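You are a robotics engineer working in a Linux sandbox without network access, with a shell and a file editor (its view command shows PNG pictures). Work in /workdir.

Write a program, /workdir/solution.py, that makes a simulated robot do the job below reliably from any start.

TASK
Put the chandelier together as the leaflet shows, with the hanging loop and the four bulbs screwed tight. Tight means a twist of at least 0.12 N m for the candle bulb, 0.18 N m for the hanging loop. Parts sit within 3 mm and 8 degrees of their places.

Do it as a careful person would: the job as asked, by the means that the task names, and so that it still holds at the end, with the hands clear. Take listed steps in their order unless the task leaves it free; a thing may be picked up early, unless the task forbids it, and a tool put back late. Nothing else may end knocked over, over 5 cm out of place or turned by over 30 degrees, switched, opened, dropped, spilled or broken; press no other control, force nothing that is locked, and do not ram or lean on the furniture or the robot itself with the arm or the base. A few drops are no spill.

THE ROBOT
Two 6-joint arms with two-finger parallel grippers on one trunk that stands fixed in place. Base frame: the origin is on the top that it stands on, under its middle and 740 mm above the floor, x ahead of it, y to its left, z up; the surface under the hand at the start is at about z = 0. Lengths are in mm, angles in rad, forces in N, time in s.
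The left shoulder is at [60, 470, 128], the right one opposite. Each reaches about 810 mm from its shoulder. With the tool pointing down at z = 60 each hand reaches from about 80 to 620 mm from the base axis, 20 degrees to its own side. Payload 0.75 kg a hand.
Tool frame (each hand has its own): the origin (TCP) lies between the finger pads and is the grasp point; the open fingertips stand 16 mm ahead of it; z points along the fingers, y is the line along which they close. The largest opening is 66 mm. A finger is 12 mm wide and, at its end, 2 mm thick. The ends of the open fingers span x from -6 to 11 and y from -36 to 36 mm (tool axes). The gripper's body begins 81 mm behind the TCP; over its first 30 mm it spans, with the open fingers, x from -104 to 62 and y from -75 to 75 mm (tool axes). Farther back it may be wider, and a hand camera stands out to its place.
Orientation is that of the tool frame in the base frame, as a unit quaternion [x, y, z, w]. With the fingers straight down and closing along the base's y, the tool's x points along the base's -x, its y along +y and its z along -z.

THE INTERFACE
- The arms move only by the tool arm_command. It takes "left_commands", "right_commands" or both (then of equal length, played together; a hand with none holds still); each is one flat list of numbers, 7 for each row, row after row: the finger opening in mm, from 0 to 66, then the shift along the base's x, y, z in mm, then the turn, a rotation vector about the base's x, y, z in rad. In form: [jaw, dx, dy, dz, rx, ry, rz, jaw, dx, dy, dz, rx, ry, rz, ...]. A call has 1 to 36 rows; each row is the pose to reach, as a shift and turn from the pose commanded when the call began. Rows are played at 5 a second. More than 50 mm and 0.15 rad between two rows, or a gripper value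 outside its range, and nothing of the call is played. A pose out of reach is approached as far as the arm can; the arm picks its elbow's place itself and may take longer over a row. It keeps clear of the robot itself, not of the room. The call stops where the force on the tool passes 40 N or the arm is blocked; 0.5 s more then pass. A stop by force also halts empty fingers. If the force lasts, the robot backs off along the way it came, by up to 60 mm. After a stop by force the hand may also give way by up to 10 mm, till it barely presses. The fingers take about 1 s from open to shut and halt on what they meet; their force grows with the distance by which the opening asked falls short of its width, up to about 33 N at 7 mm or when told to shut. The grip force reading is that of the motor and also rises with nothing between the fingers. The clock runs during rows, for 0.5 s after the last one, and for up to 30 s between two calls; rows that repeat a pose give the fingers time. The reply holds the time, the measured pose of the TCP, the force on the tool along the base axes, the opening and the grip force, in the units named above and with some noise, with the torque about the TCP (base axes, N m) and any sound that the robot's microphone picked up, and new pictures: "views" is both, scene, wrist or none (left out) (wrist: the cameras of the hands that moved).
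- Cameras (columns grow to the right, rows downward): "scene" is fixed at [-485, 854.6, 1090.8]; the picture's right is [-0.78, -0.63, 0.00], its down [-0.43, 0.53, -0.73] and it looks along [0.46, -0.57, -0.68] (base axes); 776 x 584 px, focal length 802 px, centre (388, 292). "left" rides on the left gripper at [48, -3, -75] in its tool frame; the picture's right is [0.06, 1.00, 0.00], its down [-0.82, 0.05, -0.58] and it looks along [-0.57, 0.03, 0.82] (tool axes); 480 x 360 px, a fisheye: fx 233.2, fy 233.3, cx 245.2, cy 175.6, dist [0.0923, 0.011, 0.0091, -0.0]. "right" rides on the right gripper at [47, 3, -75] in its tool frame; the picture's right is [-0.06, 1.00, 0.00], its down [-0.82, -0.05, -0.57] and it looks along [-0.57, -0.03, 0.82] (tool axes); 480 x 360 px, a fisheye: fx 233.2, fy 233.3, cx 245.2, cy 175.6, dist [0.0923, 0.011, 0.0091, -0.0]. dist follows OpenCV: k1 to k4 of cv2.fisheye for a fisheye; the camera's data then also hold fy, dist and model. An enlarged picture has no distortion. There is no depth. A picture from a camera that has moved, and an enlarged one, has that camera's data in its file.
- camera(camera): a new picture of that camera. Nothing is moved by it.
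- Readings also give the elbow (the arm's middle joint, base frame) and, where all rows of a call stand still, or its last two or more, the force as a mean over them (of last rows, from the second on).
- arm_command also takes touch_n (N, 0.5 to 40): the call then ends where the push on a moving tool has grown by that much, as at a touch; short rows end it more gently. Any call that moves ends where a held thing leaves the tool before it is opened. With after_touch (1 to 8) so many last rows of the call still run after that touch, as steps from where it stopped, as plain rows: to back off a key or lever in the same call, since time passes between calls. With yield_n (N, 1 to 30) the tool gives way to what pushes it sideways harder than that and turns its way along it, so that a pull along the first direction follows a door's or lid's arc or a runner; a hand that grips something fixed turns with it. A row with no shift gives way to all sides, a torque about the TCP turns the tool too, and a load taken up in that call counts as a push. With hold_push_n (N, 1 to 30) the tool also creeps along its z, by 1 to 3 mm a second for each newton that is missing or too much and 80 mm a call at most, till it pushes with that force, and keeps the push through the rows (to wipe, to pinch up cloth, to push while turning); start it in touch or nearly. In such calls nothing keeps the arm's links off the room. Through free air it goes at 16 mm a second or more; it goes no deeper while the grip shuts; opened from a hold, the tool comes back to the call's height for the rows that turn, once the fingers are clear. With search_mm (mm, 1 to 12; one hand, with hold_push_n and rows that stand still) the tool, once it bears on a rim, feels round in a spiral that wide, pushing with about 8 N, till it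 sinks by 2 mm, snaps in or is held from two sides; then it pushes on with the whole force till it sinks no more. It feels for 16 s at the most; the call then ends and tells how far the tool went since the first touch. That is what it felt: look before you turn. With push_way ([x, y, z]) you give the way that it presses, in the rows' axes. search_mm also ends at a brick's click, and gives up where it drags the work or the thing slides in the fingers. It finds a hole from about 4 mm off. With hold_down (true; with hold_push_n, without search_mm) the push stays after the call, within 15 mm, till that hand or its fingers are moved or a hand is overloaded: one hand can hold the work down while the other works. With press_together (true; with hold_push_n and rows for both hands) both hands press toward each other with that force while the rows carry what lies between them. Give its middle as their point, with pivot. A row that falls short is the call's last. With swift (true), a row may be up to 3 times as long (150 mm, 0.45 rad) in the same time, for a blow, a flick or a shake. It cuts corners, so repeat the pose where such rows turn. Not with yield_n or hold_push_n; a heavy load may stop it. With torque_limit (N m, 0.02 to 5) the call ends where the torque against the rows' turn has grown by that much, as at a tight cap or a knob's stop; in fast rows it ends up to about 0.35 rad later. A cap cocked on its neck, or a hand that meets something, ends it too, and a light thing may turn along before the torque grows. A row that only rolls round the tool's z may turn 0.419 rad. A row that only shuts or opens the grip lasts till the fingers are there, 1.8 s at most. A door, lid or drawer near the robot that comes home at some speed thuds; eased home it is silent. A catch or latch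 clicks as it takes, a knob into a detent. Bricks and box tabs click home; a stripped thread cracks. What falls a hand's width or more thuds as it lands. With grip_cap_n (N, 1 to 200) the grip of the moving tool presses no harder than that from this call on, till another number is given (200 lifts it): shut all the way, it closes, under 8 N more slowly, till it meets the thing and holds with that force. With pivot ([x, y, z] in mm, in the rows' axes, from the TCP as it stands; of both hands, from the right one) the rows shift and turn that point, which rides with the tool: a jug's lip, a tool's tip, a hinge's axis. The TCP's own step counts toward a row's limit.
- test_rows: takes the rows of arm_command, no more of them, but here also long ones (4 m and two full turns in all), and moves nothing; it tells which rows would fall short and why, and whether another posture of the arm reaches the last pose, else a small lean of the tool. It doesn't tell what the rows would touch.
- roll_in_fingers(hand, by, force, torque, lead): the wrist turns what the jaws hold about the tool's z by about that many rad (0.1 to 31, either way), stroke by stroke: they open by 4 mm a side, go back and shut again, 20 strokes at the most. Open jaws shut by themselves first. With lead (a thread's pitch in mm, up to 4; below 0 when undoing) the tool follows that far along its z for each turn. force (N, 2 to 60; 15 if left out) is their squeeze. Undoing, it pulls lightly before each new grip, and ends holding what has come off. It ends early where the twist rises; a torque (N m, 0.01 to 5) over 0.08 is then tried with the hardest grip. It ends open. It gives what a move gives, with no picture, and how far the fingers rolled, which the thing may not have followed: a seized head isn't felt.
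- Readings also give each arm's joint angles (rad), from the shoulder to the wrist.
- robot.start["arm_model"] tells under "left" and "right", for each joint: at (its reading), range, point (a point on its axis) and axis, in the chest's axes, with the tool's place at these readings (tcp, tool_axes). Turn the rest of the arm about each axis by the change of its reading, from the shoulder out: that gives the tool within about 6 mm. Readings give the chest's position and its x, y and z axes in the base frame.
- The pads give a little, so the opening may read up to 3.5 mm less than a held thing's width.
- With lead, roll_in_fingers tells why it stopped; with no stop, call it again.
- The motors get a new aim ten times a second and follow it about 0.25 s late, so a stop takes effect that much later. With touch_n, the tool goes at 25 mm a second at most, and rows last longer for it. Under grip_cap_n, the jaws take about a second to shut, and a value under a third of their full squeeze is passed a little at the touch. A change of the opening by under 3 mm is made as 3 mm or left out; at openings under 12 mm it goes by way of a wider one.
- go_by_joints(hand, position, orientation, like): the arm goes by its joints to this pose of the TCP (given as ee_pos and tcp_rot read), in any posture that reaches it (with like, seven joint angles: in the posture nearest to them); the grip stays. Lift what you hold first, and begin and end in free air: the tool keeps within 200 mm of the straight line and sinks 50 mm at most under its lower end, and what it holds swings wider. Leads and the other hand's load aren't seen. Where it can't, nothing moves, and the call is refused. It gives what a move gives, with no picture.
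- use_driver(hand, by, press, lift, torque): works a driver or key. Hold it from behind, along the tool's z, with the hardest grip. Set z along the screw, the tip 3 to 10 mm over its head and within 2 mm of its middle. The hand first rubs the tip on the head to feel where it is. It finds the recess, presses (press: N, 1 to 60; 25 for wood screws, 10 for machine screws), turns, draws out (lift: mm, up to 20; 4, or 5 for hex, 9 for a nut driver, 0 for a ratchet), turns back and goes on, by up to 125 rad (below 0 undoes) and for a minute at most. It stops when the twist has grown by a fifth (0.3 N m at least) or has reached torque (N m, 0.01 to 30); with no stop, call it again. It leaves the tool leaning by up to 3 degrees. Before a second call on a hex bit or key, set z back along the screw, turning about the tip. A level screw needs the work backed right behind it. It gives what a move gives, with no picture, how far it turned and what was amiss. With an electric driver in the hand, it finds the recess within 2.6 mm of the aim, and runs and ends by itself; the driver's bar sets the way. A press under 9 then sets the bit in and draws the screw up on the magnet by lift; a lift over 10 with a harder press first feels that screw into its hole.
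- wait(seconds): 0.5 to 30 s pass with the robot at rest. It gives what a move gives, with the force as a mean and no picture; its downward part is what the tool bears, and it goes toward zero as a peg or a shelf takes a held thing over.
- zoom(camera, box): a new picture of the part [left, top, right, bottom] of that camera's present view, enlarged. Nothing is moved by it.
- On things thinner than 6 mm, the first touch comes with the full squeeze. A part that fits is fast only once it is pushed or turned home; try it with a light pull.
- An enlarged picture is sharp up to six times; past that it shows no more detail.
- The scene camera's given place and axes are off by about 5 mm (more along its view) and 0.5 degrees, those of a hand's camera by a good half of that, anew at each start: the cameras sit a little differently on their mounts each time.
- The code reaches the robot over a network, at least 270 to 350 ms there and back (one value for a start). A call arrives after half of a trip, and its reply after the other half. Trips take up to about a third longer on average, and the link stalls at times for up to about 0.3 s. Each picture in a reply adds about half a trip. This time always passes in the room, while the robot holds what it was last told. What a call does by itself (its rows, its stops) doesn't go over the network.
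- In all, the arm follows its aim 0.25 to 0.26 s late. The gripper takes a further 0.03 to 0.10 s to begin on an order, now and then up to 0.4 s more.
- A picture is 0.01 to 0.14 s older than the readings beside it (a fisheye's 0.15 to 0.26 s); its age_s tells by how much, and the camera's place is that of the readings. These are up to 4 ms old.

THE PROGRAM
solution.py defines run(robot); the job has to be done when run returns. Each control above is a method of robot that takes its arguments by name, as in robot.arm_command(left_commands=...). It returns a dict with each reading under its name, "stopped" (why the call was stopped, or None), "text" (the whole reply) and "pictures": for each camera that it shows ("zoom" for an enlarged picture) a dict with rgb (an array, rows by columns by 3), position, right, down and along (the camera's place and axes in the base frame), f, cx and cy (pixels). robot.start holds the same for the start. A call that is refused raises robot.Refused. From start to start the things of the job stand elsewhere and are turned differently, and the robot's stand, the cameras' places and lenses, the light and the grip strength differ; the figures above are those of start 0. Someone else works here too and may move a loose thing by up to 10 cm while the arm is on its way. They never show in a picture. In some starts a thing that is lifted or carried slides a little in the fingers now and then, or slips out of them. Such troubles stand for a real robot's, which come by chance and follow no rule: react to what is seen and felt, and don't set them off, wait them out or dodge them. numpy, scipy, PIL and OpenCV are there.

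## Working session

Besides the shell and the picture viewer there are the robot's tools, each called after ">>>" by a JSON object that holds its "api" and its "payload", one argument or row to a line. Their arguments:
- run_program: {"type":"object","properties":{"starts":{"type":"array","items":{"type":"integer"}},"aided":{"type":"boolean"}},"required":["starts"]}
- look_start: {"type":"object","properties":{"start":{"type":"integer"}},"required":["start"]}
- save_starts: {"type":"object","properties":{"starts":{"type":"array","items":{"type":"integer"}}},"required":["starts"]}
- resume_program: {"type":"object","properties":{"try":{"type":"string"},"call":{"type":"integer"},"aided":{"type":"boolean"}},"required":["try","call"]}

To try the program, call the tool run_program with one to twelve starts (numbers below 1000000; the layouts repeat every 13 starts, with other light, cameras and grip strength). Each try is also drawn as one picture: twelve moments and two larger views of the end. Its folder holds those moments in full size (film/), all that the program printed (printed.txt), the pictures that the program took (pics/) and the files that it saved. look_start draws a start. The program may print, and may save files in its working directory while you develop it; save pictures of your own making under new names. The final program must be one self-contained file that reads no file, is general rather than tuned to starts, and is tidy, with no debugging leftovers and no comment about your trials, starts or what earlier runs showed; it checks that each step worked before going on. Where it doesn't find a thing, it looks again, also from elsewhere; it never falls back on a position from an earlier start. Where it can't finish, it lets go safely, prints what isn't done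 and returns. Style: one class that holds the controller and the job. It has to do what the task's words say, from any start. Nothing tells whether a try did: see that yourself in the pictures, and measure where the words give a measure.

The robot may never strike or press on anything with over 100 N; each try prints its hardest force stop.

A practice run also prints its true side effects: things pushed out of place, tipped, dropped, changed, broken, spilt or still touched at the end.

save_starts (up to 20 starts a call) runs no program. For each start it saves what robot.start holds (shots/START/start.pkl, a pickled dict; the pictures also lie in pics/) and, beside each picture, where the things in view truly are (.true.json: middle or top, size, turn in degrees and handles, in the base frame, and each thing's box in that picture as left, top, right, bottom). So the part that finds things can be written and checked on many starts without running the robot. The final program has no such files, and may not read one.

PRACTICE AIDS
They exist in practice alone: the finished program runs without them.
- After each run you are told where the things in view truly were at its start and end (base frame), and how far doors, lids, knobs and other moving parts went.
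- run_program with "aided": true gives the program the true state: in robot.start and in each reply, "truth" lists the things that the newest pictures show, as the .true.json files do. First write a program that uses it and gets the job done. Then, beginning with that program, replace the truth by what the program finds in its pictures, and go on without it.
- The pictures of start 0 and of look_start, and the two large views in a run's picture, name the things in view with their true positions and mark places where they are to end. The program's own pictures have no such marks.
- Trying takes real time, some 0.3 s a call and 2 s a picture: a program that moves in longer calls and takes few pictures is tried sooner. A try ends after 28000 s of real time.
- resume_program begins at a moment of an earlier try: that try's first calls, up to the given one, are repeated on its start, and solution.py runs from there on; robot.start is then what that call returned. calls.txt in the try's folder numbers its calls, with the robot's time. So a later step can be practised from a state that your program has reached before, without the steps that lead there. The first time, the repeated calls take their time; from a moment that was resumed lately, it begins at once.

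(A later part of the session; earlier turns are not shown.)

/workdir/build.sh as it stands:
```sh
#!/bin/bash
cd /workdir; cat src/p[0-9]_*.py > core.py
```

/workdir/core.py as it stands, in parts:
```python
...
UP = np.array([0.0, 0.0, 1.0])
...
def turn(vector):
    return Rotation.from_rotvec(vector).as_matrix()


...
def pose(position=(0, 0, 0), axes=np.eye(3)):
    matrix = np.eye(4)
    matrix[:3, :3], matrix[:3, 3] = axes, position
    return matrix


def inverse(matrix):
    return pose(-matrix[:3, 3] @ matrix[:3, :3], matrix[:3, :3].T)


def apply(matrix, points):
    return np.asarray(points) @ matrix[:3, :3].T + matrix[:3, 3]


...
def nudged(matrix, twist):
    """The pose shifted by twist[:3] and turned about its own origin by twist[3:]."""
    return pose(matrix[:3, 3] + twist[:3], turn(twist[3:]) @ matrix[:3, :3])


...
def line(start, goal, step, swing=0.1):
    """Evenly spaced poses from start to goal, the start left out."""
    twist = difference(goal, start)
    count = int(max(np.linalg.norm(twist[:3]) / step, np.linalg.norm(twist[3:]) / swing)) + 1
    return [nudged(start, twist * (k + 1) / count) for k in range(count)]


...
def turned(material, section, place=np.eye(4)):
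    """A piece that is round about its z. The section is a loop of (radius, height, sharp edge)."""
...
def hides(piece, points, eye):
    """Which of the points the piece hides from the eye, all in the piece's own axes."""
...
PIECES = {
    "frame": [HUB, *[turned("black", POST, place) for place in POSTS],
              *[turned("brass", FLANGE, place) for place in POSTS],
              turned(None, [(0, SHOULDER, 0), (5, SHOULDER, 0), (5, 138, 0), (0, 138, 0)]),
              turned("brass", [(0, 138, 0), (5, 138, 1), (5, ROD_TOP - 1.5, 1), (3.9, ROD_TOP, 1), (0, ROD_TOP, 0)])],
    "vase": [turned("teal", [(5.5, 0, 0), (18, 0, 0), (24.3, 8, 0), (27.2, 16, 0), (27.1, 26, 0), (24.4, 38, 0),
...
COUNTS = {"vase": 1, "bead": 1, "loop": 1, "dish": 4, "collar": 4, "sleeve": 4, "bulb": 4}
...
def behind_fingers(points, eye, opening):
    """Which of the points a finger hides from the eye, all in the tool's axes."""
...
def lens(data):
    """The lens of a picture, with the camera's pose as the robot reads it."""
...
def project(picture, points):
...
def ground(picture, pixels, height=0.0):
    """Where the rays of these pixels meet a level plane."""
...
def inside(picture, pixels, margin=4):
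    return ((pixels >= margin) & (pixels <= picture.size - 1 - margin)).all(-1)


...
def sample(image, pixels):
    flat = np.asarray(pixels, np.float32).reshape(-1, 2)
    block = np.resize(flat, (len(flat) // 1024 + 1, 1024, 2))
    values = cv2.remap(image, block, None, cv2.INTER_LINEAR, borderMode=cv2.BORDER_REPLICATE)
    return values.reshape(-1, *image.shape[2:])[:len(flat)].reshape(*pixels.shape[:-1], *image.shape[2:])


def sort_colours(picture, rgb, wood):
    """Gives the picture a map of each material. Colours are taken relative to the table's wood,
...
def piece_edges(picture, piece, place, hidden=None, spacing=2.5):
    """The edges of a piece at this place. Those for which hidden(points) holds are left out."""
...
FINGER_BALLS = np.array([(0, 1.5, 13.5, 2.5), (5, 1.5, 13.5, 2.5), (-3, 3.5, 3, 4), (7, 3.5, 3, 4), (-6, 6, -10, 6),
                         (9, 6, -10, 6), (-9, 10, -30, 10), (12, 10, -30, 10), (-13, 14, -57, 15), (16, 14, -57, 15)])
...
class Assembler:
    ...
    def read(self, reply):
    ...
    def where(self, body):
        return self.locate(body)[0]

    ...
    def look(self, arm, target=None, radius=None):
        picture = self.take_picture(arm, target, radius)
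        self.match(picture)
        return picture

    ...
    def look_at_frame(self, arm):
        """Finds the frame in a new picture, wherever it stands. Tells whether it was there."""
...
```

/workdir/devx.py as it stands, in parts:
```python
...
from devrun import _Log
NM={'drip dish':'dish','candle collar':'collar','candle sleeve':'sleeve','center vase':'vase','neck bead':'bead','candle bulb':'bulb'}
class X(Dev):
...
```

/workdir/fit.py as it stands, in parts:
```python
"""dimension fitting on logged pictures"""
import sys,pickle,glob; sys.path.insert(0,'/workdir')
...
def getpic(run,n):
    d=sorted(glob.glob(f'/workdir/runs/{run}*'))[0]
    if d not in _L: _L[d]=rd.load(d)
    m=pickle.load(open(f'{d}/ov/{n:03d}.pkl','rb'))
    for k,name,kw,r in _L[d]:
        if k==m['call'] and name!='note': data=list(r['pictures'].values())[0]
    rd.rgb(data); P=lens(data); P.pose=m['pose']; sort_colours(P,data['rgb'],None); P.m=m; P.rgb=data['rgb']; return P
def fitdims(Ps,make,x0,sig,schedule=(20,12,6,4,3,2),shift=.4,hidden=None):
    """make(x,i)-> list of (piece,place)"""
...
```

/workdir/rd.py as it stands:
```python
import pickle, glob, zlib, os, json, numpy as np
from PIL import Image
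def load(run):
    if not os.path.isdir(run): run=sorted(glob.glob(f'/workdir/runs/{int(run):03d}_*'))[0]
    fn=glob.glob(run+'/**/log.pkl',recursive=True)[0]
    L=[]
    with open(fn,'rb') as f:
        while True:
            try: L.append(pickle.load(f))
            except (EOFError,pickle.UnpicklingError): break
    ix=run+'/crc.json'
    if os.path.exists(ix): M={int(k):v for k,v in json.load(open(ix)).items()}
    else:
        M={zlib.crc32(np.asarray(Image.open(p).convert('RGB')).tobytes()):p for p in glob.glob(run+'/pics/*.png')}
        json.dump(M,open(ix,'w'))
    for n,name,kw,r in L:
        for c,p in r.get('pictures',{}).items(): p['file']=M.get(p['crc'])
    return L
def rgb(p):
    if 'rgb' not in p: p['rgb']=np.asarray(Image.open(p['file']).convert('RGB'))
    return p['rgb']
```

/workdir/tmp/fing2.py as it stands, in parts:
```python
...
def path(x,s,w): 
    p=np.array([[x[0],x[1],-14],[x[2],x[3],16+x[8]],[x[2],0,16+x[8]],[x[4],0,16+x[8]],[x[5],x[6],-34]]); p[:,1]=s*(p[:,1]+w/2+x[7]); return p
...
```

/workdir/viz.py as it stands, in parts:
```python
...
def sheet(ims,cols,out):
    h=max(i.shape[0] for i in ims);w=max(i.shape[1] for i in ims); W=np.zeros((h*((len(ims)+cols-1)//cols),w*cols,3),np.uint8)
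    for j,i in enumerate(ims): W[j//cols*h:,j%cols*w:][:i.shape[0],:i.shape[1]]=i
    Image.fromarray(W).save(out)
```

View /workdir/tmp/a.png

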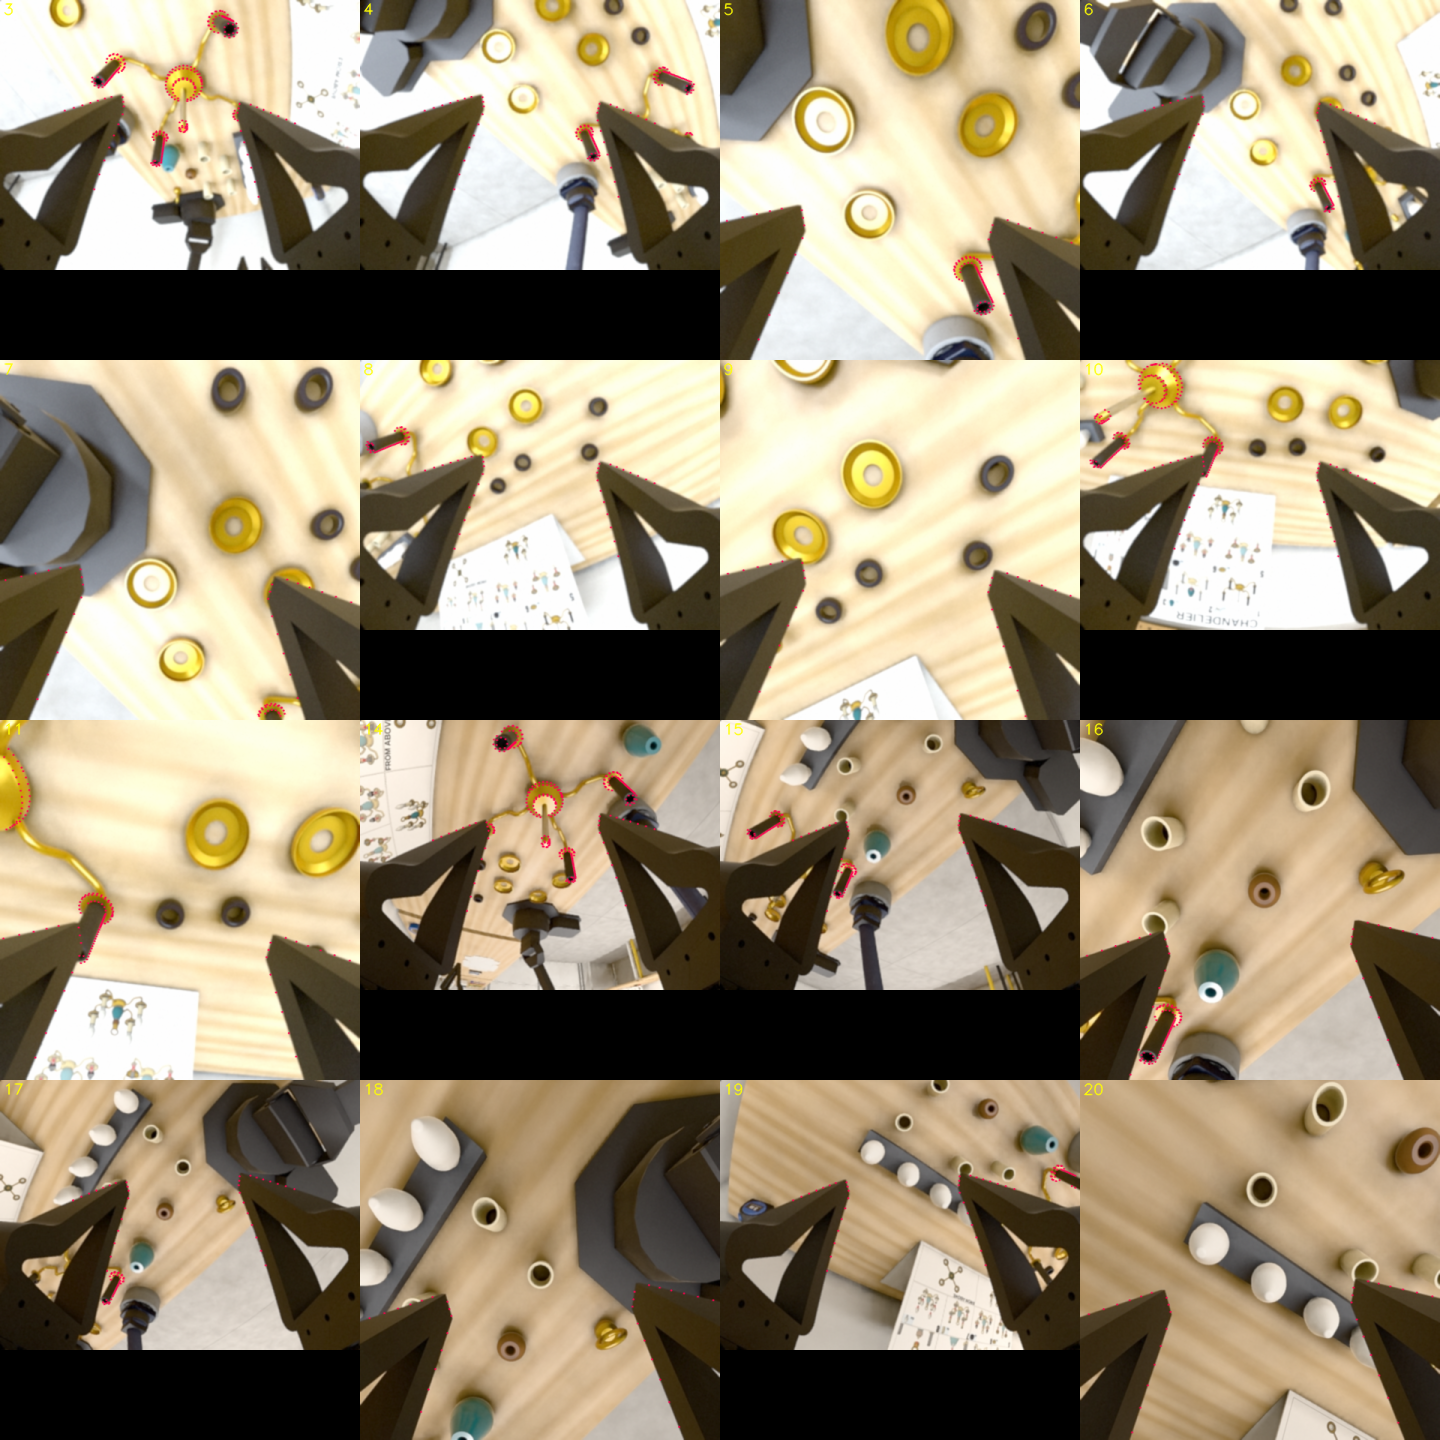

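```bash
cd /workdir && cat > tmp/sheet1.py <<'E'
import sys; sys.path.insert(0,'/workdir')
from fit import *
import cv2
ims=[]
for s in (0,1,2,3,4,6,7,8,10,11,12,18):
    for n in map(int,sys.argv[1:]):
        P=getpic(f'024_start{s}/' if 0 else f'024_start{s}',n) if 0 else None
        d=f'/workdir/runs/024_start{s}'; L=rd.load(d); m=pickle.load(open(f'{d}/ov/{n:03d}.pkl','rb'))
        data=[list(r['pictures'].values())[0] for k,name,kw,r in L if k==m['call']][0]
        im=cv2.resize(rd.rgb(data),None,fx=.55,fy=.55,interpolation=cv2.INTER_AREA); cv2.putText(im,f'{s}:{n}',(3,14),0,.5,(255,0,0),1); ims.append(im)
viz.sheet(ims,6,'/workdir/tmp/a.png')
E
python tmp/sheet1.py 5 16
```

```text
(no output)
```

View /workdir/tmp/a.png

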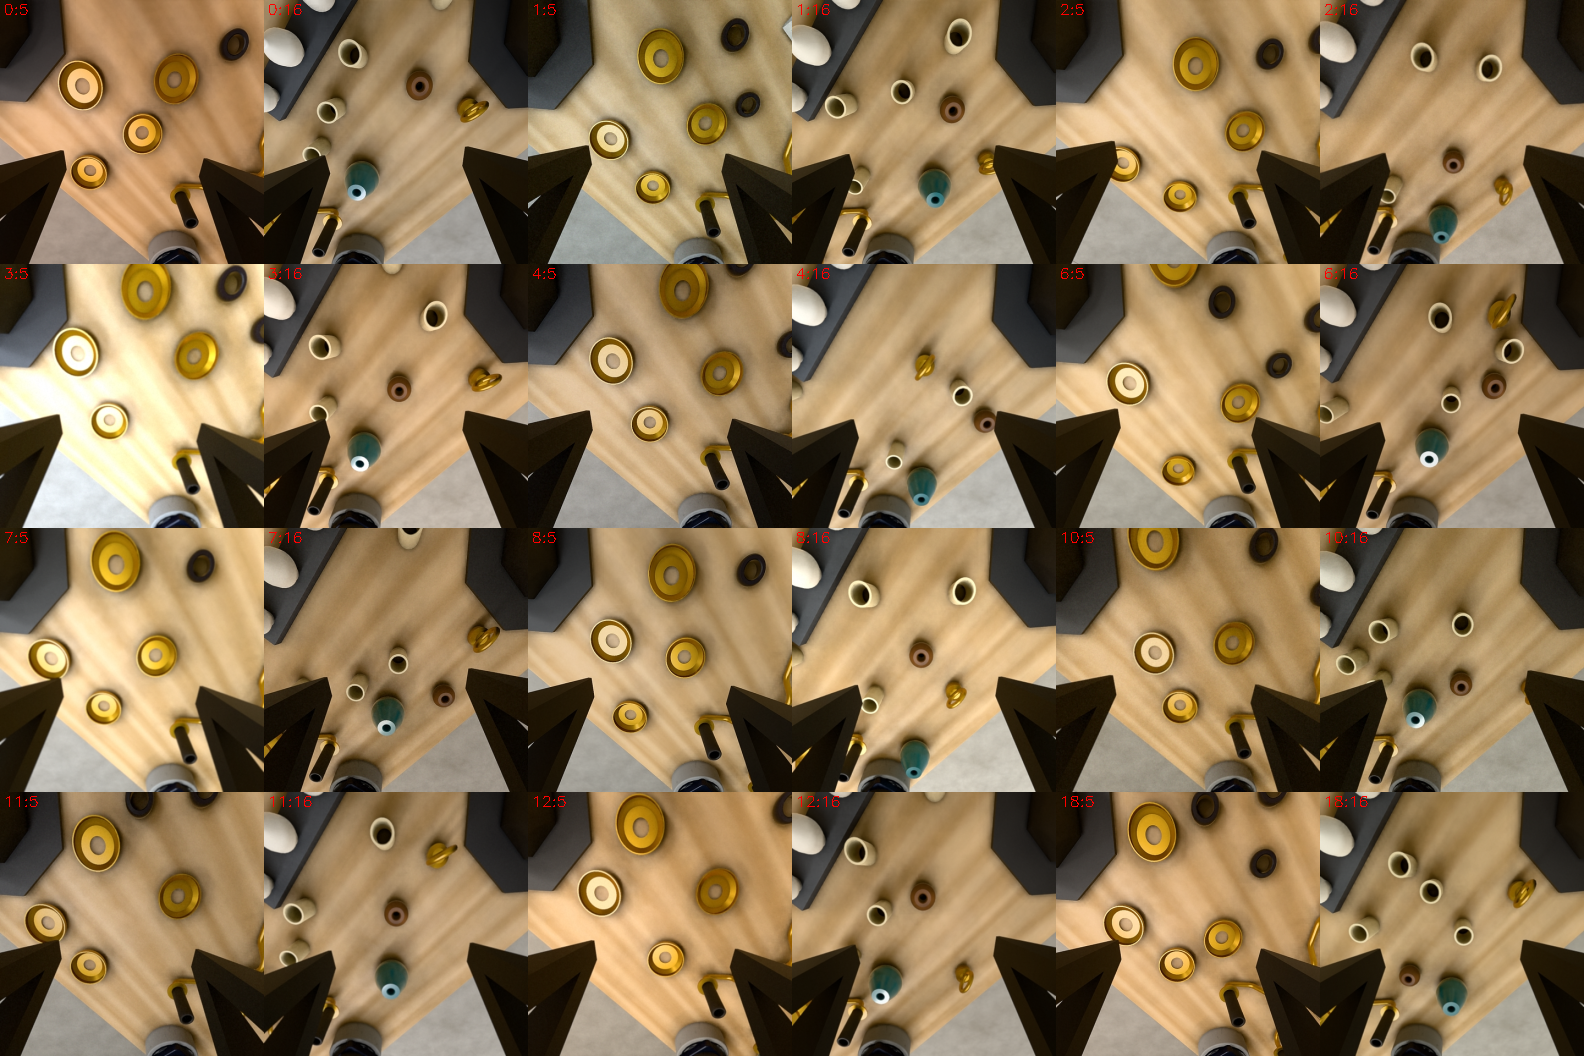

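```bash
cd /workdir && cat > replay.py <<'E'
"""offline replay of logged calls"""
import sys,pickle,time,os; sys.path.insert(0,'/workdir')
from core import *
import rd,viz
np.set_printoptions(suppress=True,linewidth=170,precision=2)
NM={'drip dish':'dish','candle collar':'collar','candle sleeve':'sleeve','center vase':'vase','neck bead':'bead','candle bulb':'bulb'}
class Fake:
    def __init__(s,L):
        s.start=L[0][3]
        for p in s.start['pictures'].values(): p['rgb']=np.zeros((360,480,3),np.uint8)
    def camera(s,**k): return s.r
    zoom=camera
def truth(L):
    out={('bulb',270.,-166.-66*k) for k in range(4)}
    for n,name,kw,r in L:
        for t in r.get('truth') or []: out.add((NM[t['name']],*t['centre'][:2]))
    return sorted(out)
def replay(d,cls=Assembler):
    L=rd.load(d); F=Fake(L); A=cls(F); A.T=truth(L)
    def gen():
        for n,name,kw,r in L[1:]:
            if name in('camera','zoom'):
                for p in r['pictures'].values(): rd.rgb(p)
                F.r=r; yield n,name,[a for a in A.arms if a.name==kw['camera']][0],r
            elif 'left_ee_pos' in r: A.read(r)
    return A,gen()
E
cat > tmp/mkpics.py <<'E'
import sys; sys.path.insert(0,'/workdir')
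from replay import *
for s in (0,1,2,3,4,6,7,8,10,11,12,18):
    A,g=replay(f'/workdir/runs/024_start{s}'); out=[]; cnt={'left':0,'right':0}; t=time.time()
    for n,name,a,r in g:
        cnt[a.name]+=1
        if cnt[a.name]<=3: A.look_at_frame(a)
        else: A.look(a,*((np.array([200,0,0.]),50) if name=='zoom' else ()))
        data=list(r['pictures'].values())[0]
        out.append(dict(arm=a.name,name=name,data=data,pose=A.where(a.camera),joints=a.joints.copy(),wood=a.wood,mount=a.camera.pose.copy()))
    for o in out:
        a=A.arms[o['arm']=='right']; a.joints=o['joints']; a.errors[6:12]=0; o['final']=A.where(a.camera)
    print(s,round(time.time()-t,1),[round(float(np.linalg.norm(ground(Record(**{**lens(o['data']).__dict__,'pose':o['pose']}),[240,120])-ground(Record(**{**lens(o['data']).__dict__,'pose':o['final']}),[240,120]))),1) for o in out])
    pickle.dump((out,A.T,A.frame.pose),open(f'/workdir/tmp/sv{s}.pkl','wb'))
E
./build.sh; python tmp/mkpics.py
```

```text
0 2.6 [8.3, 6.3, 7.6, 4.7, 4.4, 3.9, 3.7, 4.8, 2.7, 6.5, 6.7, 2.2, 0.8, 0.9, 0.5, 0.5, 0.6, 0.6, 0.4, 0.4, 0.9, 0.8]
1 2.6 [12.0, 10.4, 9.7, 7.1, 6.8, 6.2, 6.5, 7.2, 5.6, 5.6, 2.9, 2.4, 0.9, 1.3, 0.8, 0.9, 0.8, 0.9, 0.2, 0.3, 0.6, 0.7]
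2 2.6 [13.9, 6.1, 6.6, 4.9, 3.7, 3.2, 2.2, 4.4, 2.5, 5.8, 5.8, 2.1, 3.1, 2.2, 1.1, 1.1, 1.1, 1.1, 0.5, 0.5, 0.8, 0.6]
3 2.6 [9.3, 3.9, 0.6, 2.2, 1.7, 1.6, 1.2, 2.0, 1.6, 4.3, 1.0, 1.2, 1.9, 1.5, 0.8, 0.8, 0.7, 0.8, 0.5, 0.4, 0.4, 0.4]
4 2.6 [11.2, 7.2, 8.9, 4.3, 2.9, 2.2, 1.9, 4.6, 3.4, 4.5, 2.7, 0.4, 3.4, 2.8, 1.5, 1.5, 1.6, 1.7, 0.5, 0.3, 0.8, 1.0]
6 2.6 [8.2, 3.2, 5.0, 3.6, 2.7, 2.6, 1.7, 0.7, 0.6, 1.6, 2.5, 2.1, 2.1, 2.2, 1.3, 1.3, 1.2, 1.3, 1.2, 1.0, 0.7, 0.7]
7 2.8 [17.9, 13.5, 10.3, 7.1, 6.8, 5.5, 6.0, 8.8, 6.7, 12.0, 10.7, 5.4, 0.3, 1.5, 1.2, 1.1, 1.0, 1.0, 0.7, 0.6, 0.6, 0.5]
8 2.6 [26.1, 9.8, 9.6, 4.7, 4.2, 3.7, 4.0, 9.2, 6.6, 11.0, 9.7, 1.2, 0.9, 0.3, 0.4, 0.6, 0.4, 0.6, 1.4, 1.3, 1.1, 1.0]
10 2.7 [13.3, 3.7, 2.8, 0.2, 1.0, 1.2, 1.9, 2.9, 2.8, 3.1, 3.9, 2.0, 2.2, 1.0, 0.6, 0.6, 0.5, 0.5, 0.2, 0.2, 0.4, 0.3]
11 2.8 [11.3, 5.7, 4.5, 3.5, 3.2, 2.8, 2.4, 2.3, 1.7, 1.8, 0.8, 0.9, 1.6, 0.8, 0.7, 0.6, 0.9, 0.8, 0.8, 0.8, 1.0, 0.9]
12 2.8 [11.3, 7.3, 6.1, 3.8, 3.6, 2.9, 3.6, 4.8, 3.4, 6.9, 7.1, 1.0, 3.0, 1.4, 0.6, 0.5, 0.6, 0.6, 0.2, 0.2, 0.7, 0.6]
18 2.7 [16.6, 7.4, 8.1, 4.9, 3.5, 3.2, 2.3, 5.3, 3.3, 7.2, 6.0, 7.3, 3.1, 2.2, 1.1, 1.1, 1.1, 1.1, 0.6, 0.5, 0.4, 0.4]
```

```bash
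cd /workdir && cat > tmp/det.py <<'E'
import sys; sys.path.insert(0,'/workdir')
from replay import *
import core
def pics(s):
    out,T,fr=pickle.load(open(f'/workdir/tmp/sv{s}.pkl','rb')); Ps=[]
    for o in out:
        P=lens(o['data']); P.pose=o['final']; P.mount=o['mount']; P.name=o['name']; P.armname=o['arm']; P.rgb=o['data']['rgb']; sort_colours(P,o['data']['rgb'],o['wood']); Ps.append(P)
    return Ps,T,fr
def presence2(picture, piece, stance, tile=60):
    """colour and edge scores"""
    material=picture.materials[piece.material]
    if not hasattr(picture,'grain'):
        gx,gy=[cv2.Sobel(picture.tones,cv2.CV_32F,*d,scale=1/8) for d in ((1,0),(0,1))]
        xx,yy,xy=(gx*gx).sum(2),(gy*gy).sum(2),(gx*gy).sum(2)
        picture.grain=np.dstack([xx-yy,2*xy])/(xx+yy+25)[...,None]
    layers=np.dstack([material,picture.grain]); scores=np.zeros((*picture.size[::-1],2),np.float32)
    middle = apply(stance, piece.middle)
    for left, top in np.mgrid[:picture.size[0]:tile, :picture.size[1]:tile].reshape(2, -1).T:
        pixel = np.array([left, top]) + tile // 2
        spot = ground(picture, pixel, middle[2])
        distance = np.linalg.norm(spot - picture.pose[:3, 3])
        if not (-100<spot[0]<520 and abs(spot[1])<600) or distance < 2.5 * piece.size or distance > 2.2 * picture.focal[0]:
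            scores[top:top + tile, left:left + tile]=np.nan; continue
        edges = piece_edges(picture, piece, pose(spot - middle) @ stance,spacing=1.5)
        pixels, normals = edges.pixels[edges.outer] - pixel, edges.normals[edges.outer]
        half, depth = int(np.abs(pixels).max()) + 8, max(1.5, 1.5 * picture.focal[0] / distance)
        kernel = np.zeros((2 * half + 1, 2 * half + 1,3), np.float32)
        for sign in (-1, 1):
            columns, rows = np.round(pixels + sign * depth * normals + half).astype(int).T
            np.add.at(kernel, (rows, columns,0), -sign / len(pixels))
        columns, rows = np.round(edges.pixels-pixel+half).astype(int).T; nx,ny=edges.normals.T; w=np.where(edges.outer,1,.6); w/=w.sum()
        np.add.at(kernel,(rows,columns,1),w*(nx*nx-ny*ny)); np.add.at(kernel,(rows,columns,2),w*2*nx*ny)
        first, last = np.maximum([top - half, left - half], 0), np.array([top, left]) + tile + half
        patch = [cv2.filter2D(layers[first[0]:last[0], first[1]:last[1],k], -1, kernel[...,k], borderType=cv2.BORDER_CONSTANT) for k in range(3)]
        scores[top:top + tile, left:left + tile] = np.dstack([patch[0],patch[1]+patch[2]])[top - first[0]:, left - first[1]:][:tile, :tile]
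    return scores
STEP=2
grid=np.mgrid[-60:480:STEP,-560:560:STEP,0:1].astype(float)[...,0].transpose(1,2,0)
def maps(P,kind):
    piece=PIECES[kind][0]; st=pose(6*UP*(kind=='bulb')); pts=grid+apply(st,piece.middle); px=project(P,pts)
    m=sample(presence2(P,piece,st),px); tt=P.mount@inverse(P.pose)
    vis=inside(P,px,12)&~behind_fingers(apply(tt,pts.reshape(-1,3)),P.mount[:3,3],66).reshape(px.shape[:2])&np.isfinite(m[...,0])
    return np.where(vis[...,None],m,np.nan).astype(np.float16)
if __name__=='__main__':
    for s in map(int,sys.argv[1:]):
        Ps,T,fr=pics(s); t=time.time()
        M={k:np.array([maps(P,k) for P in Ps]) for k in COUNTS}
        print(s,time.time()-t); pickle.dump(M,open(f'/workdir/tmp/m{s}.pkl','wb'))
E
python tmp/det.py 0 1 2 3 4 6 & python tmp/det.py 7 8 10 11 12 18; wait; df -h /workdir | tail -1
```

```text
7 55.71021056175232
8 52.23707604408264
10 56.3059446811676
11 59.35325789451599
12 59.40632224082947
18 56.51563620567322
0 55.556517124176025
1 57.02080297470093
2 57.211344718933105
3 58.9813232421875
4 60.76488256454468
6 57.25330829620361
/dev/vda        252G  3.3G   78G   5% /
```

```bash
cd /workdir && cat > tmp/ev.py <<'E'
import sys; sys.path.insert(0,'/workdir'); sys.path.insert(0,'/workdir/tmp')
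from det import *
import warnings; warnings.simplefilter('ignore')
def fuse(m,f,sel):
    m=m[sel].astype(np.float32); vis=np.isfinite(m[...,0]); sc=np.nan_to_num(f(m[...,0],m[...,1]))
    sc=np.array([cv2.dilate(x,np.ones((3,3))) for x in sc])
    return (sc*vis).sum(0)/(vis.sum(0)+1.0)
F={'col':lambda c,e:c,'edge':lambda c,e:e,'sum':lambda c,e:(c+e)/2,'prod':lambda c,e:np.maximum(e,0)*(0.3+np.maximum(c,0))}
if __name__=='__main__':
  res={}
  for s in (0,1,2,3,4,6,7,8,10,11,12,18):
    M=pickle.load(open(f'/workdir/tmp/m{s}.pkl','rb')); out,T,fr=pickle.load(open(f'/workdir/tmp/sv{s}.pkl','rb'))
    off=fr[:2,3]-[185,30]; posts=np.array([(fr@p)[:2,3] for p in POSTS]+[fr[:2,3]])
    for selname,sel in (('wide',[i for i,o in enumerate(out) if o['name']=='camera']),('zoom',[i for i,o in enumerate(out) if o['name']=='zoom']),('all',list(range(22)))):
      for kind in M:
        if kind=='loop': continue
        for fn,f in F.items():
            sc=fuse(M[kind],f,sel); true=np.array([t[1:] for t in T if t[0]==kind])+off
            d=np.linalg.norm(grid[...,None,:2]-true,axis=-1); tv=min(sc[d[...,k]<10].max() for k in range(len(true)))
            free=(d.min(-1)>24)&(np.linalg.norm(grid[...,None,:2]-posts,axis=-1).min(-1)>30)
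            res.setdefault((selname,kind,fn),[]).append((tv,sc[free].max()))
  for k,v in sorted(res.items()):
    v=np.array(v); print(k,'true min %.2f med %.2f | false max %.2f med %.2f | ratio min %.2f'%(v[:,0].min(),np.median(v[:,0]),v[:,1].max(),np.median(v[:,1]),(v[:,0]/v[:,1]).min()))
E
python tmp/ev.py
```

```text
('all', 'bead', 'col') true min 0.34 med 0.43 | false max 0.15 med 0.12 | ratio min 2.27
('all', 'bead', 'edge') true min 0.64 med 0.68 | false max 0.60 med 0.57 | ratio min 1.10
('all', 'bead', 'prod') true min 0.44 med 0.51 | false max 0.18 med 0.17 | ratio min 2.46
('all', 'bead', 'sum') true min 0.47 med 0.53 | false max 0.30 med 0.29 | ratio min 1.60
('all', 'bulb', 'col') true min 0.51 med 0.56 | false max 0.30 med 0.20 | ratio min 1.88
('all', 'bulb', 'edge') true min 0.61 med 0.64 | false max 0.62 med 0.59 | ratio min 1.02
('all', 'bulb', 'prod') true min 0.57 med 0.60 | false max 0.41 med 0.18 | ratio min 1.55
('all', 'bulb', 'sum') true min 0.57 med 0.59 | false max 0.43 med 0.30 | ratio min 1.41
('all', 'collar', 'col') true min 0.00 med 0.42 | false max 0.24 med 0.20 | ratio min 0.00
('all', 'collar', 'edge') true min 0.00 med 0.63 | false max 0.61 med 0.56 | ratio min 0.00
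('all', 'collar', 'prod') true min 0.00 med 0.49 | false max 0.28 med 0.24 | ratio min 0.00
('all', 'collar', 'sum') true min 0.00 med 0.51 | false max 0.37 med 0.33 | ratio min 0.00
('all', 'dish', 'col') true min 0.26 med 0.30 | false max 0.14 med 0.12 | ratio min 2.03
('all', 'dish', 'edge') true min 0.56 med 0.63 | false max 0.36 med 0.33 | ratio min 1.71
('all', 'dish', 'prod') true min 0.32 med 0.39 | false max 0.11 med 0.10 | ratio min 3.12
('all', 'dish', 'sum') true min 0.40 med 0.45 | false max 0.19 med 0.17 | ratio min 2.34
('all', 'sleeve', 'col') true min 0.33 med 0.42 | false max 0.29 med 0.21 | ratio min 1.47
('all', 'sleeve', 'edge') true min 0.36 med 0.50 | false max 0.46 med 0.42 | ratio min 0.89
('all', 'sleeve', 'prod') true min 0.30 med 0.39 | false max 0.23 med 0.16 | ratio min 1.76
('all', 'sleeve', 'sum') true min 0.41 med 0.46 | false max 0.30 med 0.23 | ratio min 1.52
('all', 'vase', 'col') true min 0.38 med 0.46 | false max 0.13 med 0.12 | ratio min 3.33
('all', 'vase', 'edge') true min 0.52 med 0.56 | false max 0.54 med 0.48 | ratio min 1.08
('all', 'vase', 'prod') true min 0.35 med 0.44 | false max 0.16 med 0.14 | ratio min 2.45
('all', 'vase', 'sum') true min 0.43 med 0.49 | false max 0.27 med 0.24 | ratio min 1.77
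('wide', 'bead', 'col') true min 0.26 med 0.40 | false max 0.15 med 0.12 | ratio min 1.70
('wide', 'bead', 'edge') true min 0.54 med 0.64 | false max 0.57 med 0.55 | ratio min 0.94
('wide', 'bead', 'prod') true min 0.35 med 0.49 | false max 0.17 med 0.16 | ratio min 2.05
('wide', 'bead', 'sum') true min 0.39 med 0.50 | false max 0.29 med 0.27 | ratio min 1.35
('wide', 'bulb', 'col') true min 0.47 med 0.51 | false max 0.29 med 0.20 | ratio min 1.81
('wide', 'bulb', 'edge') true min 0.57 med 0.61 | false max 0.54 med 0.50 | ratio min 1.12
('wide', 'bulb', 'prod') true min 0.51 med 0.56 | false max 0.41 med 0.15 | ratio min 1.41
('wide', 'bulb', 'sum') true min 0.53 med 0.55 | false max 0.40 med 0.25 | ratio min 1.39
('wide', 'collar', 'col') true min 0.00 med 0.39 | false max 0.26 med 0.19 | ratio min 0.00
('wide', 'collar', 'edge') true min 0.00 med 0.55 | false max 0.59 med 0.53 | ratio min 0.00
('wide', 'collar', 'prod') true min 0.00 med 0.43 | false max 0.29 med 0.25 | ratio min 0.00
('wide', 'collar', 'sum') true min 0.00 med 0.45 | false max 0.37 med 0.33 | ratio min 0.00
('wide', 'dish', 'col') true min 0.24 med 0.31 | false max 0.14 med 0.12 | ratio min 1.80
('wide', 'dish', 'edge') true min 0.49 med 0.56 | false max 0.35 med 0.31 | ratio min 1.55
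('wide', 'dish', 'prod') true min 0.30 med 0.36 | false max 0.11 med 0.09 | ratio min 3.07
('wide', 'dish', 'sum') true min 0.37 med 0.41 | false max 0.18 med 0.16 | ratio min 2.16
('wide', 'sleeve', 'col') true min 0.25 med 0.40 | false max 0.23 med 0.20 | ratio min 1.16
('wide', 'sleeve', 'edge') true min 0.33 med 0.45 | false max 0.45 med 0.40 | ratio min 0.93
('wide', 'sleeve', 'prod') true min 0.26 med 0.35 | false max 0.19 med 0.16 | ratio min 1.51
('wide', 'sleeve', 'sum') true min 0.32 med 0.42 | false max 0.25 med 0.22 | ratio min 1.41
('wide', 'vase', 'col') true min 0.41 med 0.49 | false max 0.13 med 0.11 | ratio min 3.50
('wide', 'vase', 'edge') true min 0.50 med 0.55 | false max 0.45 med 0.42 | ratio min 1.18
('wide', 'vase', 'prod') true min 0.38 med 0.46 | false max 0.13 med 0.12 | ratio min 3.00
('wide', 'vase', 'sum') true min 0.44 med 0.50 | false max 0.22 med 0.21 | ratio min 2.09
('zoom', 'bead', 'col') true min 0.27 med 0.35 | false max 0.12 med 0.09 | ratio min 2.65
('zoom', 'bead', 'edge') true min 0.51 med 0.55 | false max 0.53 med 0.50 | ratio min 1.01
('zoom', 'bead', 'prod') true min 0.33 med 0.41 | false max 0.16 med 0.15 | ratio min 2.26
('zoom', 'bead', 'sum') true min 0.37 med 0.44 | false max 0.27 med 0.25 | ratio min 1.51
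('zoom', 'bulb', 'col') true min 0.34 med 0.40 | false max 0.25 med 0.16 | ratio min 1.66
('zoom', 'bulb', 'edge') true min 0.37 med 0.42 | false max 0.51 med 0.48 | ratio min 0.82
('zoom', 'bulb', 'prod') true min 0.38 med 0.43 | false max 0.33 med 0.14 | ratio min 1.40
('zoom', 'bulb', 'sum') true min 0.38 med 0.40 | false max 0.34 med 0.24 | ratio min 1.20
('zoom', 'collar', 'col') true min 0.00 med 0.33 | false max 0.19 med 0.17 | ratio min 0.00
('zoom', 'collar', 'edge') true min 0.00 med 0.48 | false max 0.52 med 0.47 | ratio min 0.00
('zoom', 'collar', 'prod') true min 0.00 med 0.37 | false max 0.19 med 0.17 | ratio min 0.00
('zoom', 'collar', 'sum') true min 0.00 med 0.38 | false max 0.28 med 0.24 | ratio min 0.00
('zoom', 'dish', 'col') true min 0.17 med 0.22 | false max 0.13 med 0.11 | ratio min 1.61
('zoom', 'dish', 'edge') true min 0.40 med 0.52 | false max 0.28 med 0.26 | ratio min 1.59
('zoom', 'dish', 'prod') true min 0.23 med 0.29 | false max 0.09 med 0.09 | ratio min 2.52
('zoom', 'dish', 'sum') true min 0.30 med 0.34 | false max 0.16 med 0.14 | ratio min 2.02
('zoom', 'sleeve', 'col') true min 0.16 med 0.25 | false max 0.27 med 0.18 | ratio min 0.81
('zoom', 'sleeve', 'edge') true min 0.26 med 0.32 | false max 0.39 med 0.37 | ratio min 0.72
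('zoom', 'sleeve', 'prod') true min 0.18 med 0.24 | false max 0.21 med 0.14 | ratio min 1.34
('zoom', 'sleeve', 'sum') true min 0.24 med 0.29 | false max 0.28 med 0.20 | ratio min 1.21
('zoom', 'vase', 'col') true min 0.17 med 0.24 | false max 0.12 med 0.08 | ratio min 1.96
('zoom', 'vase', 'edge') true min 0.30 med 0.36 | false max 0.46 med 0.44 | ratio min 0.65
('zoom', 'vase', 'prod') true min 0.14 med 0.23 | false max 0.14 med 0.13 | ratio min 1.05
('zoom', 'vase', 'sum') true min 0.21 med 0.28 | false max 0.23 med 0.22 | ratio min 0.91
```

```bash
cd /workdir && cat > tmp/lf.py <<'E'
import sys; sys.path.insert(0,'/workdir'); sys.path.insert(0,'/workdir/tmp')
from det import *
g=np.mgrid[200:560:2,-330:400:2,0:1].astype(float)[...,0].transpose(1,2,0)
ims=[]
for s in (0,1,2,3,4,6,7,8,10,11,12,18):
    Ps,T,fr=pics(s); tot=0; cnt=0; w=0
    for P in Ps:
        if P.name!='camera': continue
        px=project(P,g); tt=P.mount@inverse(P.pose); pts=apply(tt,g.reshape(-1,3))
        vis=inside(P,px,6)&~behind_fingers(pts,P.mount[:3,3],66).reshape(px.shape[:2])&(sample(P.materials['black'],px)<.3)
        tot=tot+sample(P.materials['white'],px)*vis; cnt=cnt+vis
    im=(np.dstack([tot/(cnt+.3)]*2+[cnt/8])*255).clip(0,255).astype(np.uint8)[::-1,::-1].copy()
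    for x in (300,400,500): cv2.line(im,(0,(560-x)//2),(365,(560-x)//2),(255,0,0),1)
    for y in (-200,0,200): cv2.line(im,((400-y)//2,0),((400-y)//2,180),(255,0,0),1)
    ims.append(im)
viz.sheet(ims,4,'/workdir/tmp/a.png')
Ps,T,fr=pics(6); viz.sheet([P.rgb for P in Ps if P.name=='camera'],4,'/workdir/tmp/b.png')
E
python tmp/lf.py
```

```text
(no output)
```

View /workdir/tmp/a.png

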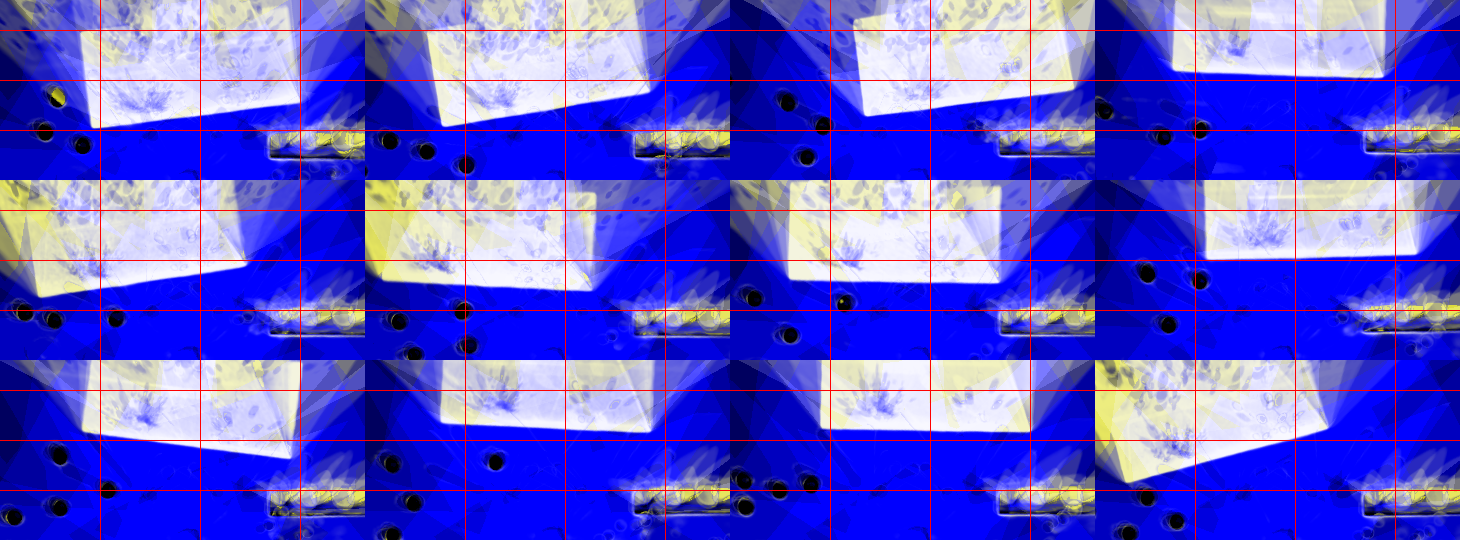

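View /workdir/tmp/b.png

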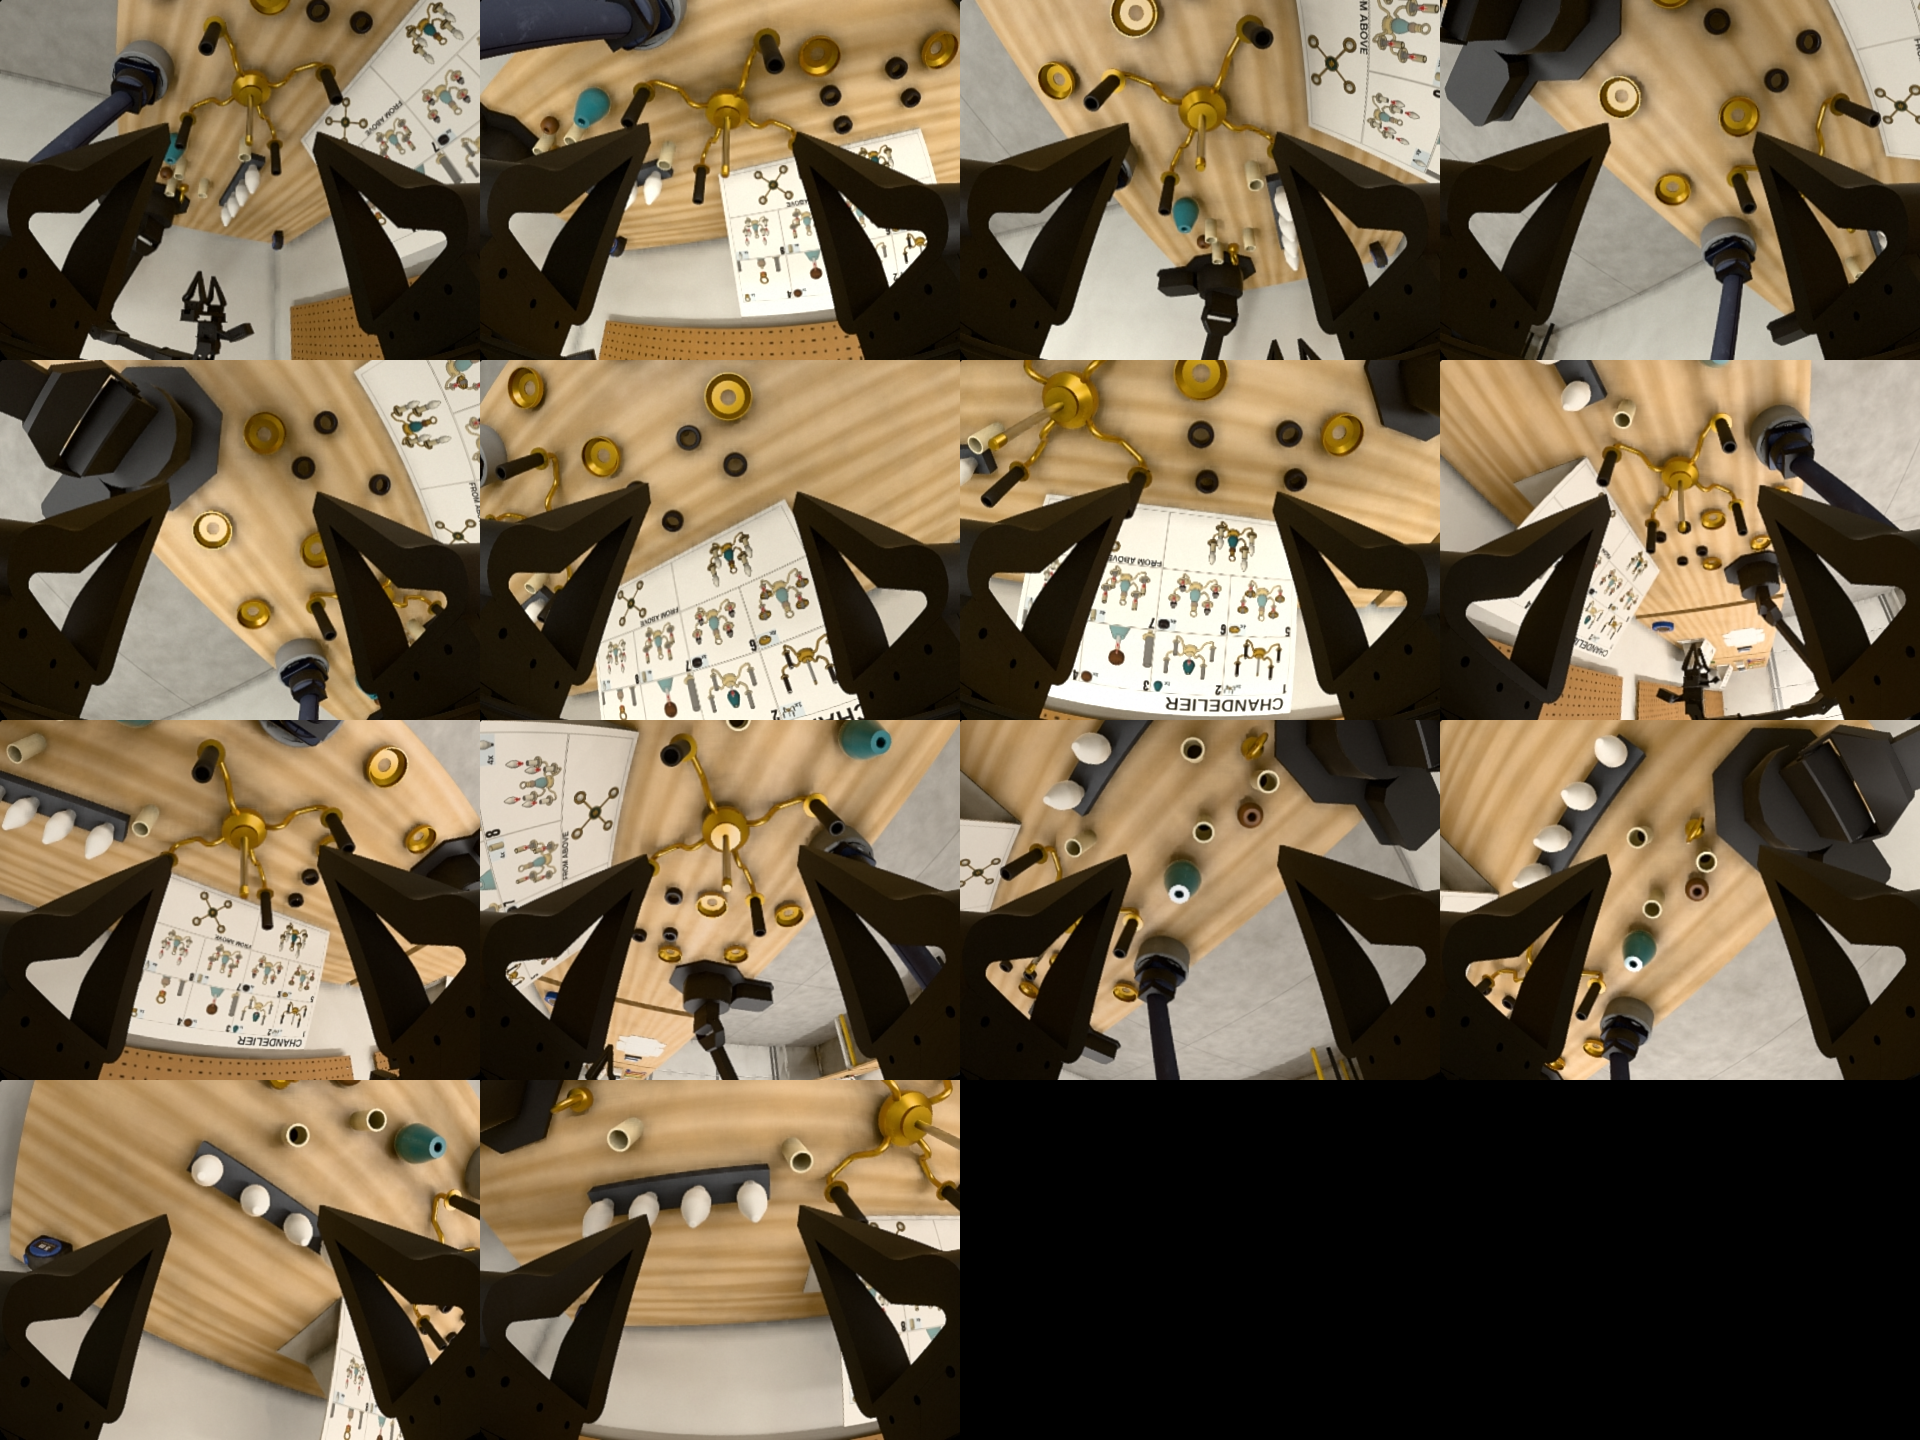

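```bash
cd /workdir && cat > tmp/fb.py <<'E'
import sys; sys.path.insert(0,'/workdir')
from fit import *
Ps=[getpic('023_start9',n) for n in (9,10,8)]
def bulb(P):
    B=[p for k,p,s in P.m['bodies'] if k=='bulb']; return max(B,key=lambda p:p[2,3])
place=bulb(Ps[0]); print(place, [bulb(P)[:3,3] for P in Ps])
tool=Ps[2].m['tool']
zs=[12,16,20,25,30,35,42,50,58,65,72,80]
x0=dict(dx=0,dy=0,dz=0,ax=0,ay=0,rb=5.9,zn=12,top=88,rt=3.5,**{f'r{z}':float(np.interp(z,[12,20.3,35,42,58.8,70.9,86.4],[8.8,10.7,16.9,17.5,16.4,11.5,4.4])) for z in zs})
def make(x,i):
    pl=nudged(place,np.r_[x['dx'],x['dy'],x['dz'],x['ax']/100,x['ay']/100,0])
    g=turned('white',[(0,x['zn'],0),(x['r12'],x['zn'],1)]+[(x[f'r{z}'],z,0) for z in zs[1:]]+[(x['rt'],x['top'],1),(0,x['top'],0)])
    b=turned('white',[(0,0,0),(x['rb']-1,0,0),(x['rb'],1.5,0),(x['rb'],x['zn'],0),(0,x['zn'],0)])
    return [(g,pl),(b,pl)]
from core import FINGER_BALLS
cone=turned(None,[(0,0,0),(6,0,0),(26,76,0),(0,76,0)])
def hid(P,p):
    h=np.zeros(len(p),bool)
    if P is Ps[2]: return behind_fingers(apply(inverse(tool),p),apply(inverse(tool),P.pose[:3,3]),33)
    for s in (-1,1):
        pl=tool@pose((2.5,s*(16.5+2),17),turn([np.pi+s*.2,0,0])); b=inverse(pl); h|=hides(cone,apply(b,p),apply(b,P.pose[:3,3]))
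    return h
ims=fitdims(Ps,make,x0,dict(dx=2,dy=2,dz=3,ax=3,ay=3,zn=1,**{f'r{z}':1. for z in zs}),schedule=(12,8,6,4,3,2,2),hidden=hid)
viz.sheet([cv2.resize(i,None,fx=1.3,fy=1.3) for i in ims],3,'/workdir/tmp/a.png')
E
python tmp/fb.py
```

```text
[[   0.93    0.36    0.01  196.42]
 [  -0.36    0.93    0.01 -108.91]
 [  -0.     -0.01    1.    148.18]
 [   0.      0.      0.      1.  ]] [array([ 196.42, -108.91,  148.18]), array([ 196.42, -109.57,  148.97]), array([ 197.89, -109.13,  146.96])]
{'dx': 0.79, 'dy': -0.38, 'dz': 1.46, 'ax': 1.34, 'ay': -1.44, 'rb': 5.64, 'zn': 12.1, 'top': 86.75, 'rt': 3.69, 'r12': 8.76, 'r16': 9.73, 'r20': 10.6, 'r25': 12.66, 'r30': 14.89, 'r35': 16.74, 'r42': 17.44, 'r50': 16.99, 'r58': 16.27, 'r65': 13.76, 'r72': 10.77, 'r80': 7.25} shift [ 0.07 -0.02 -0.17  0.02 -0.09  0.08] med 0.36
```

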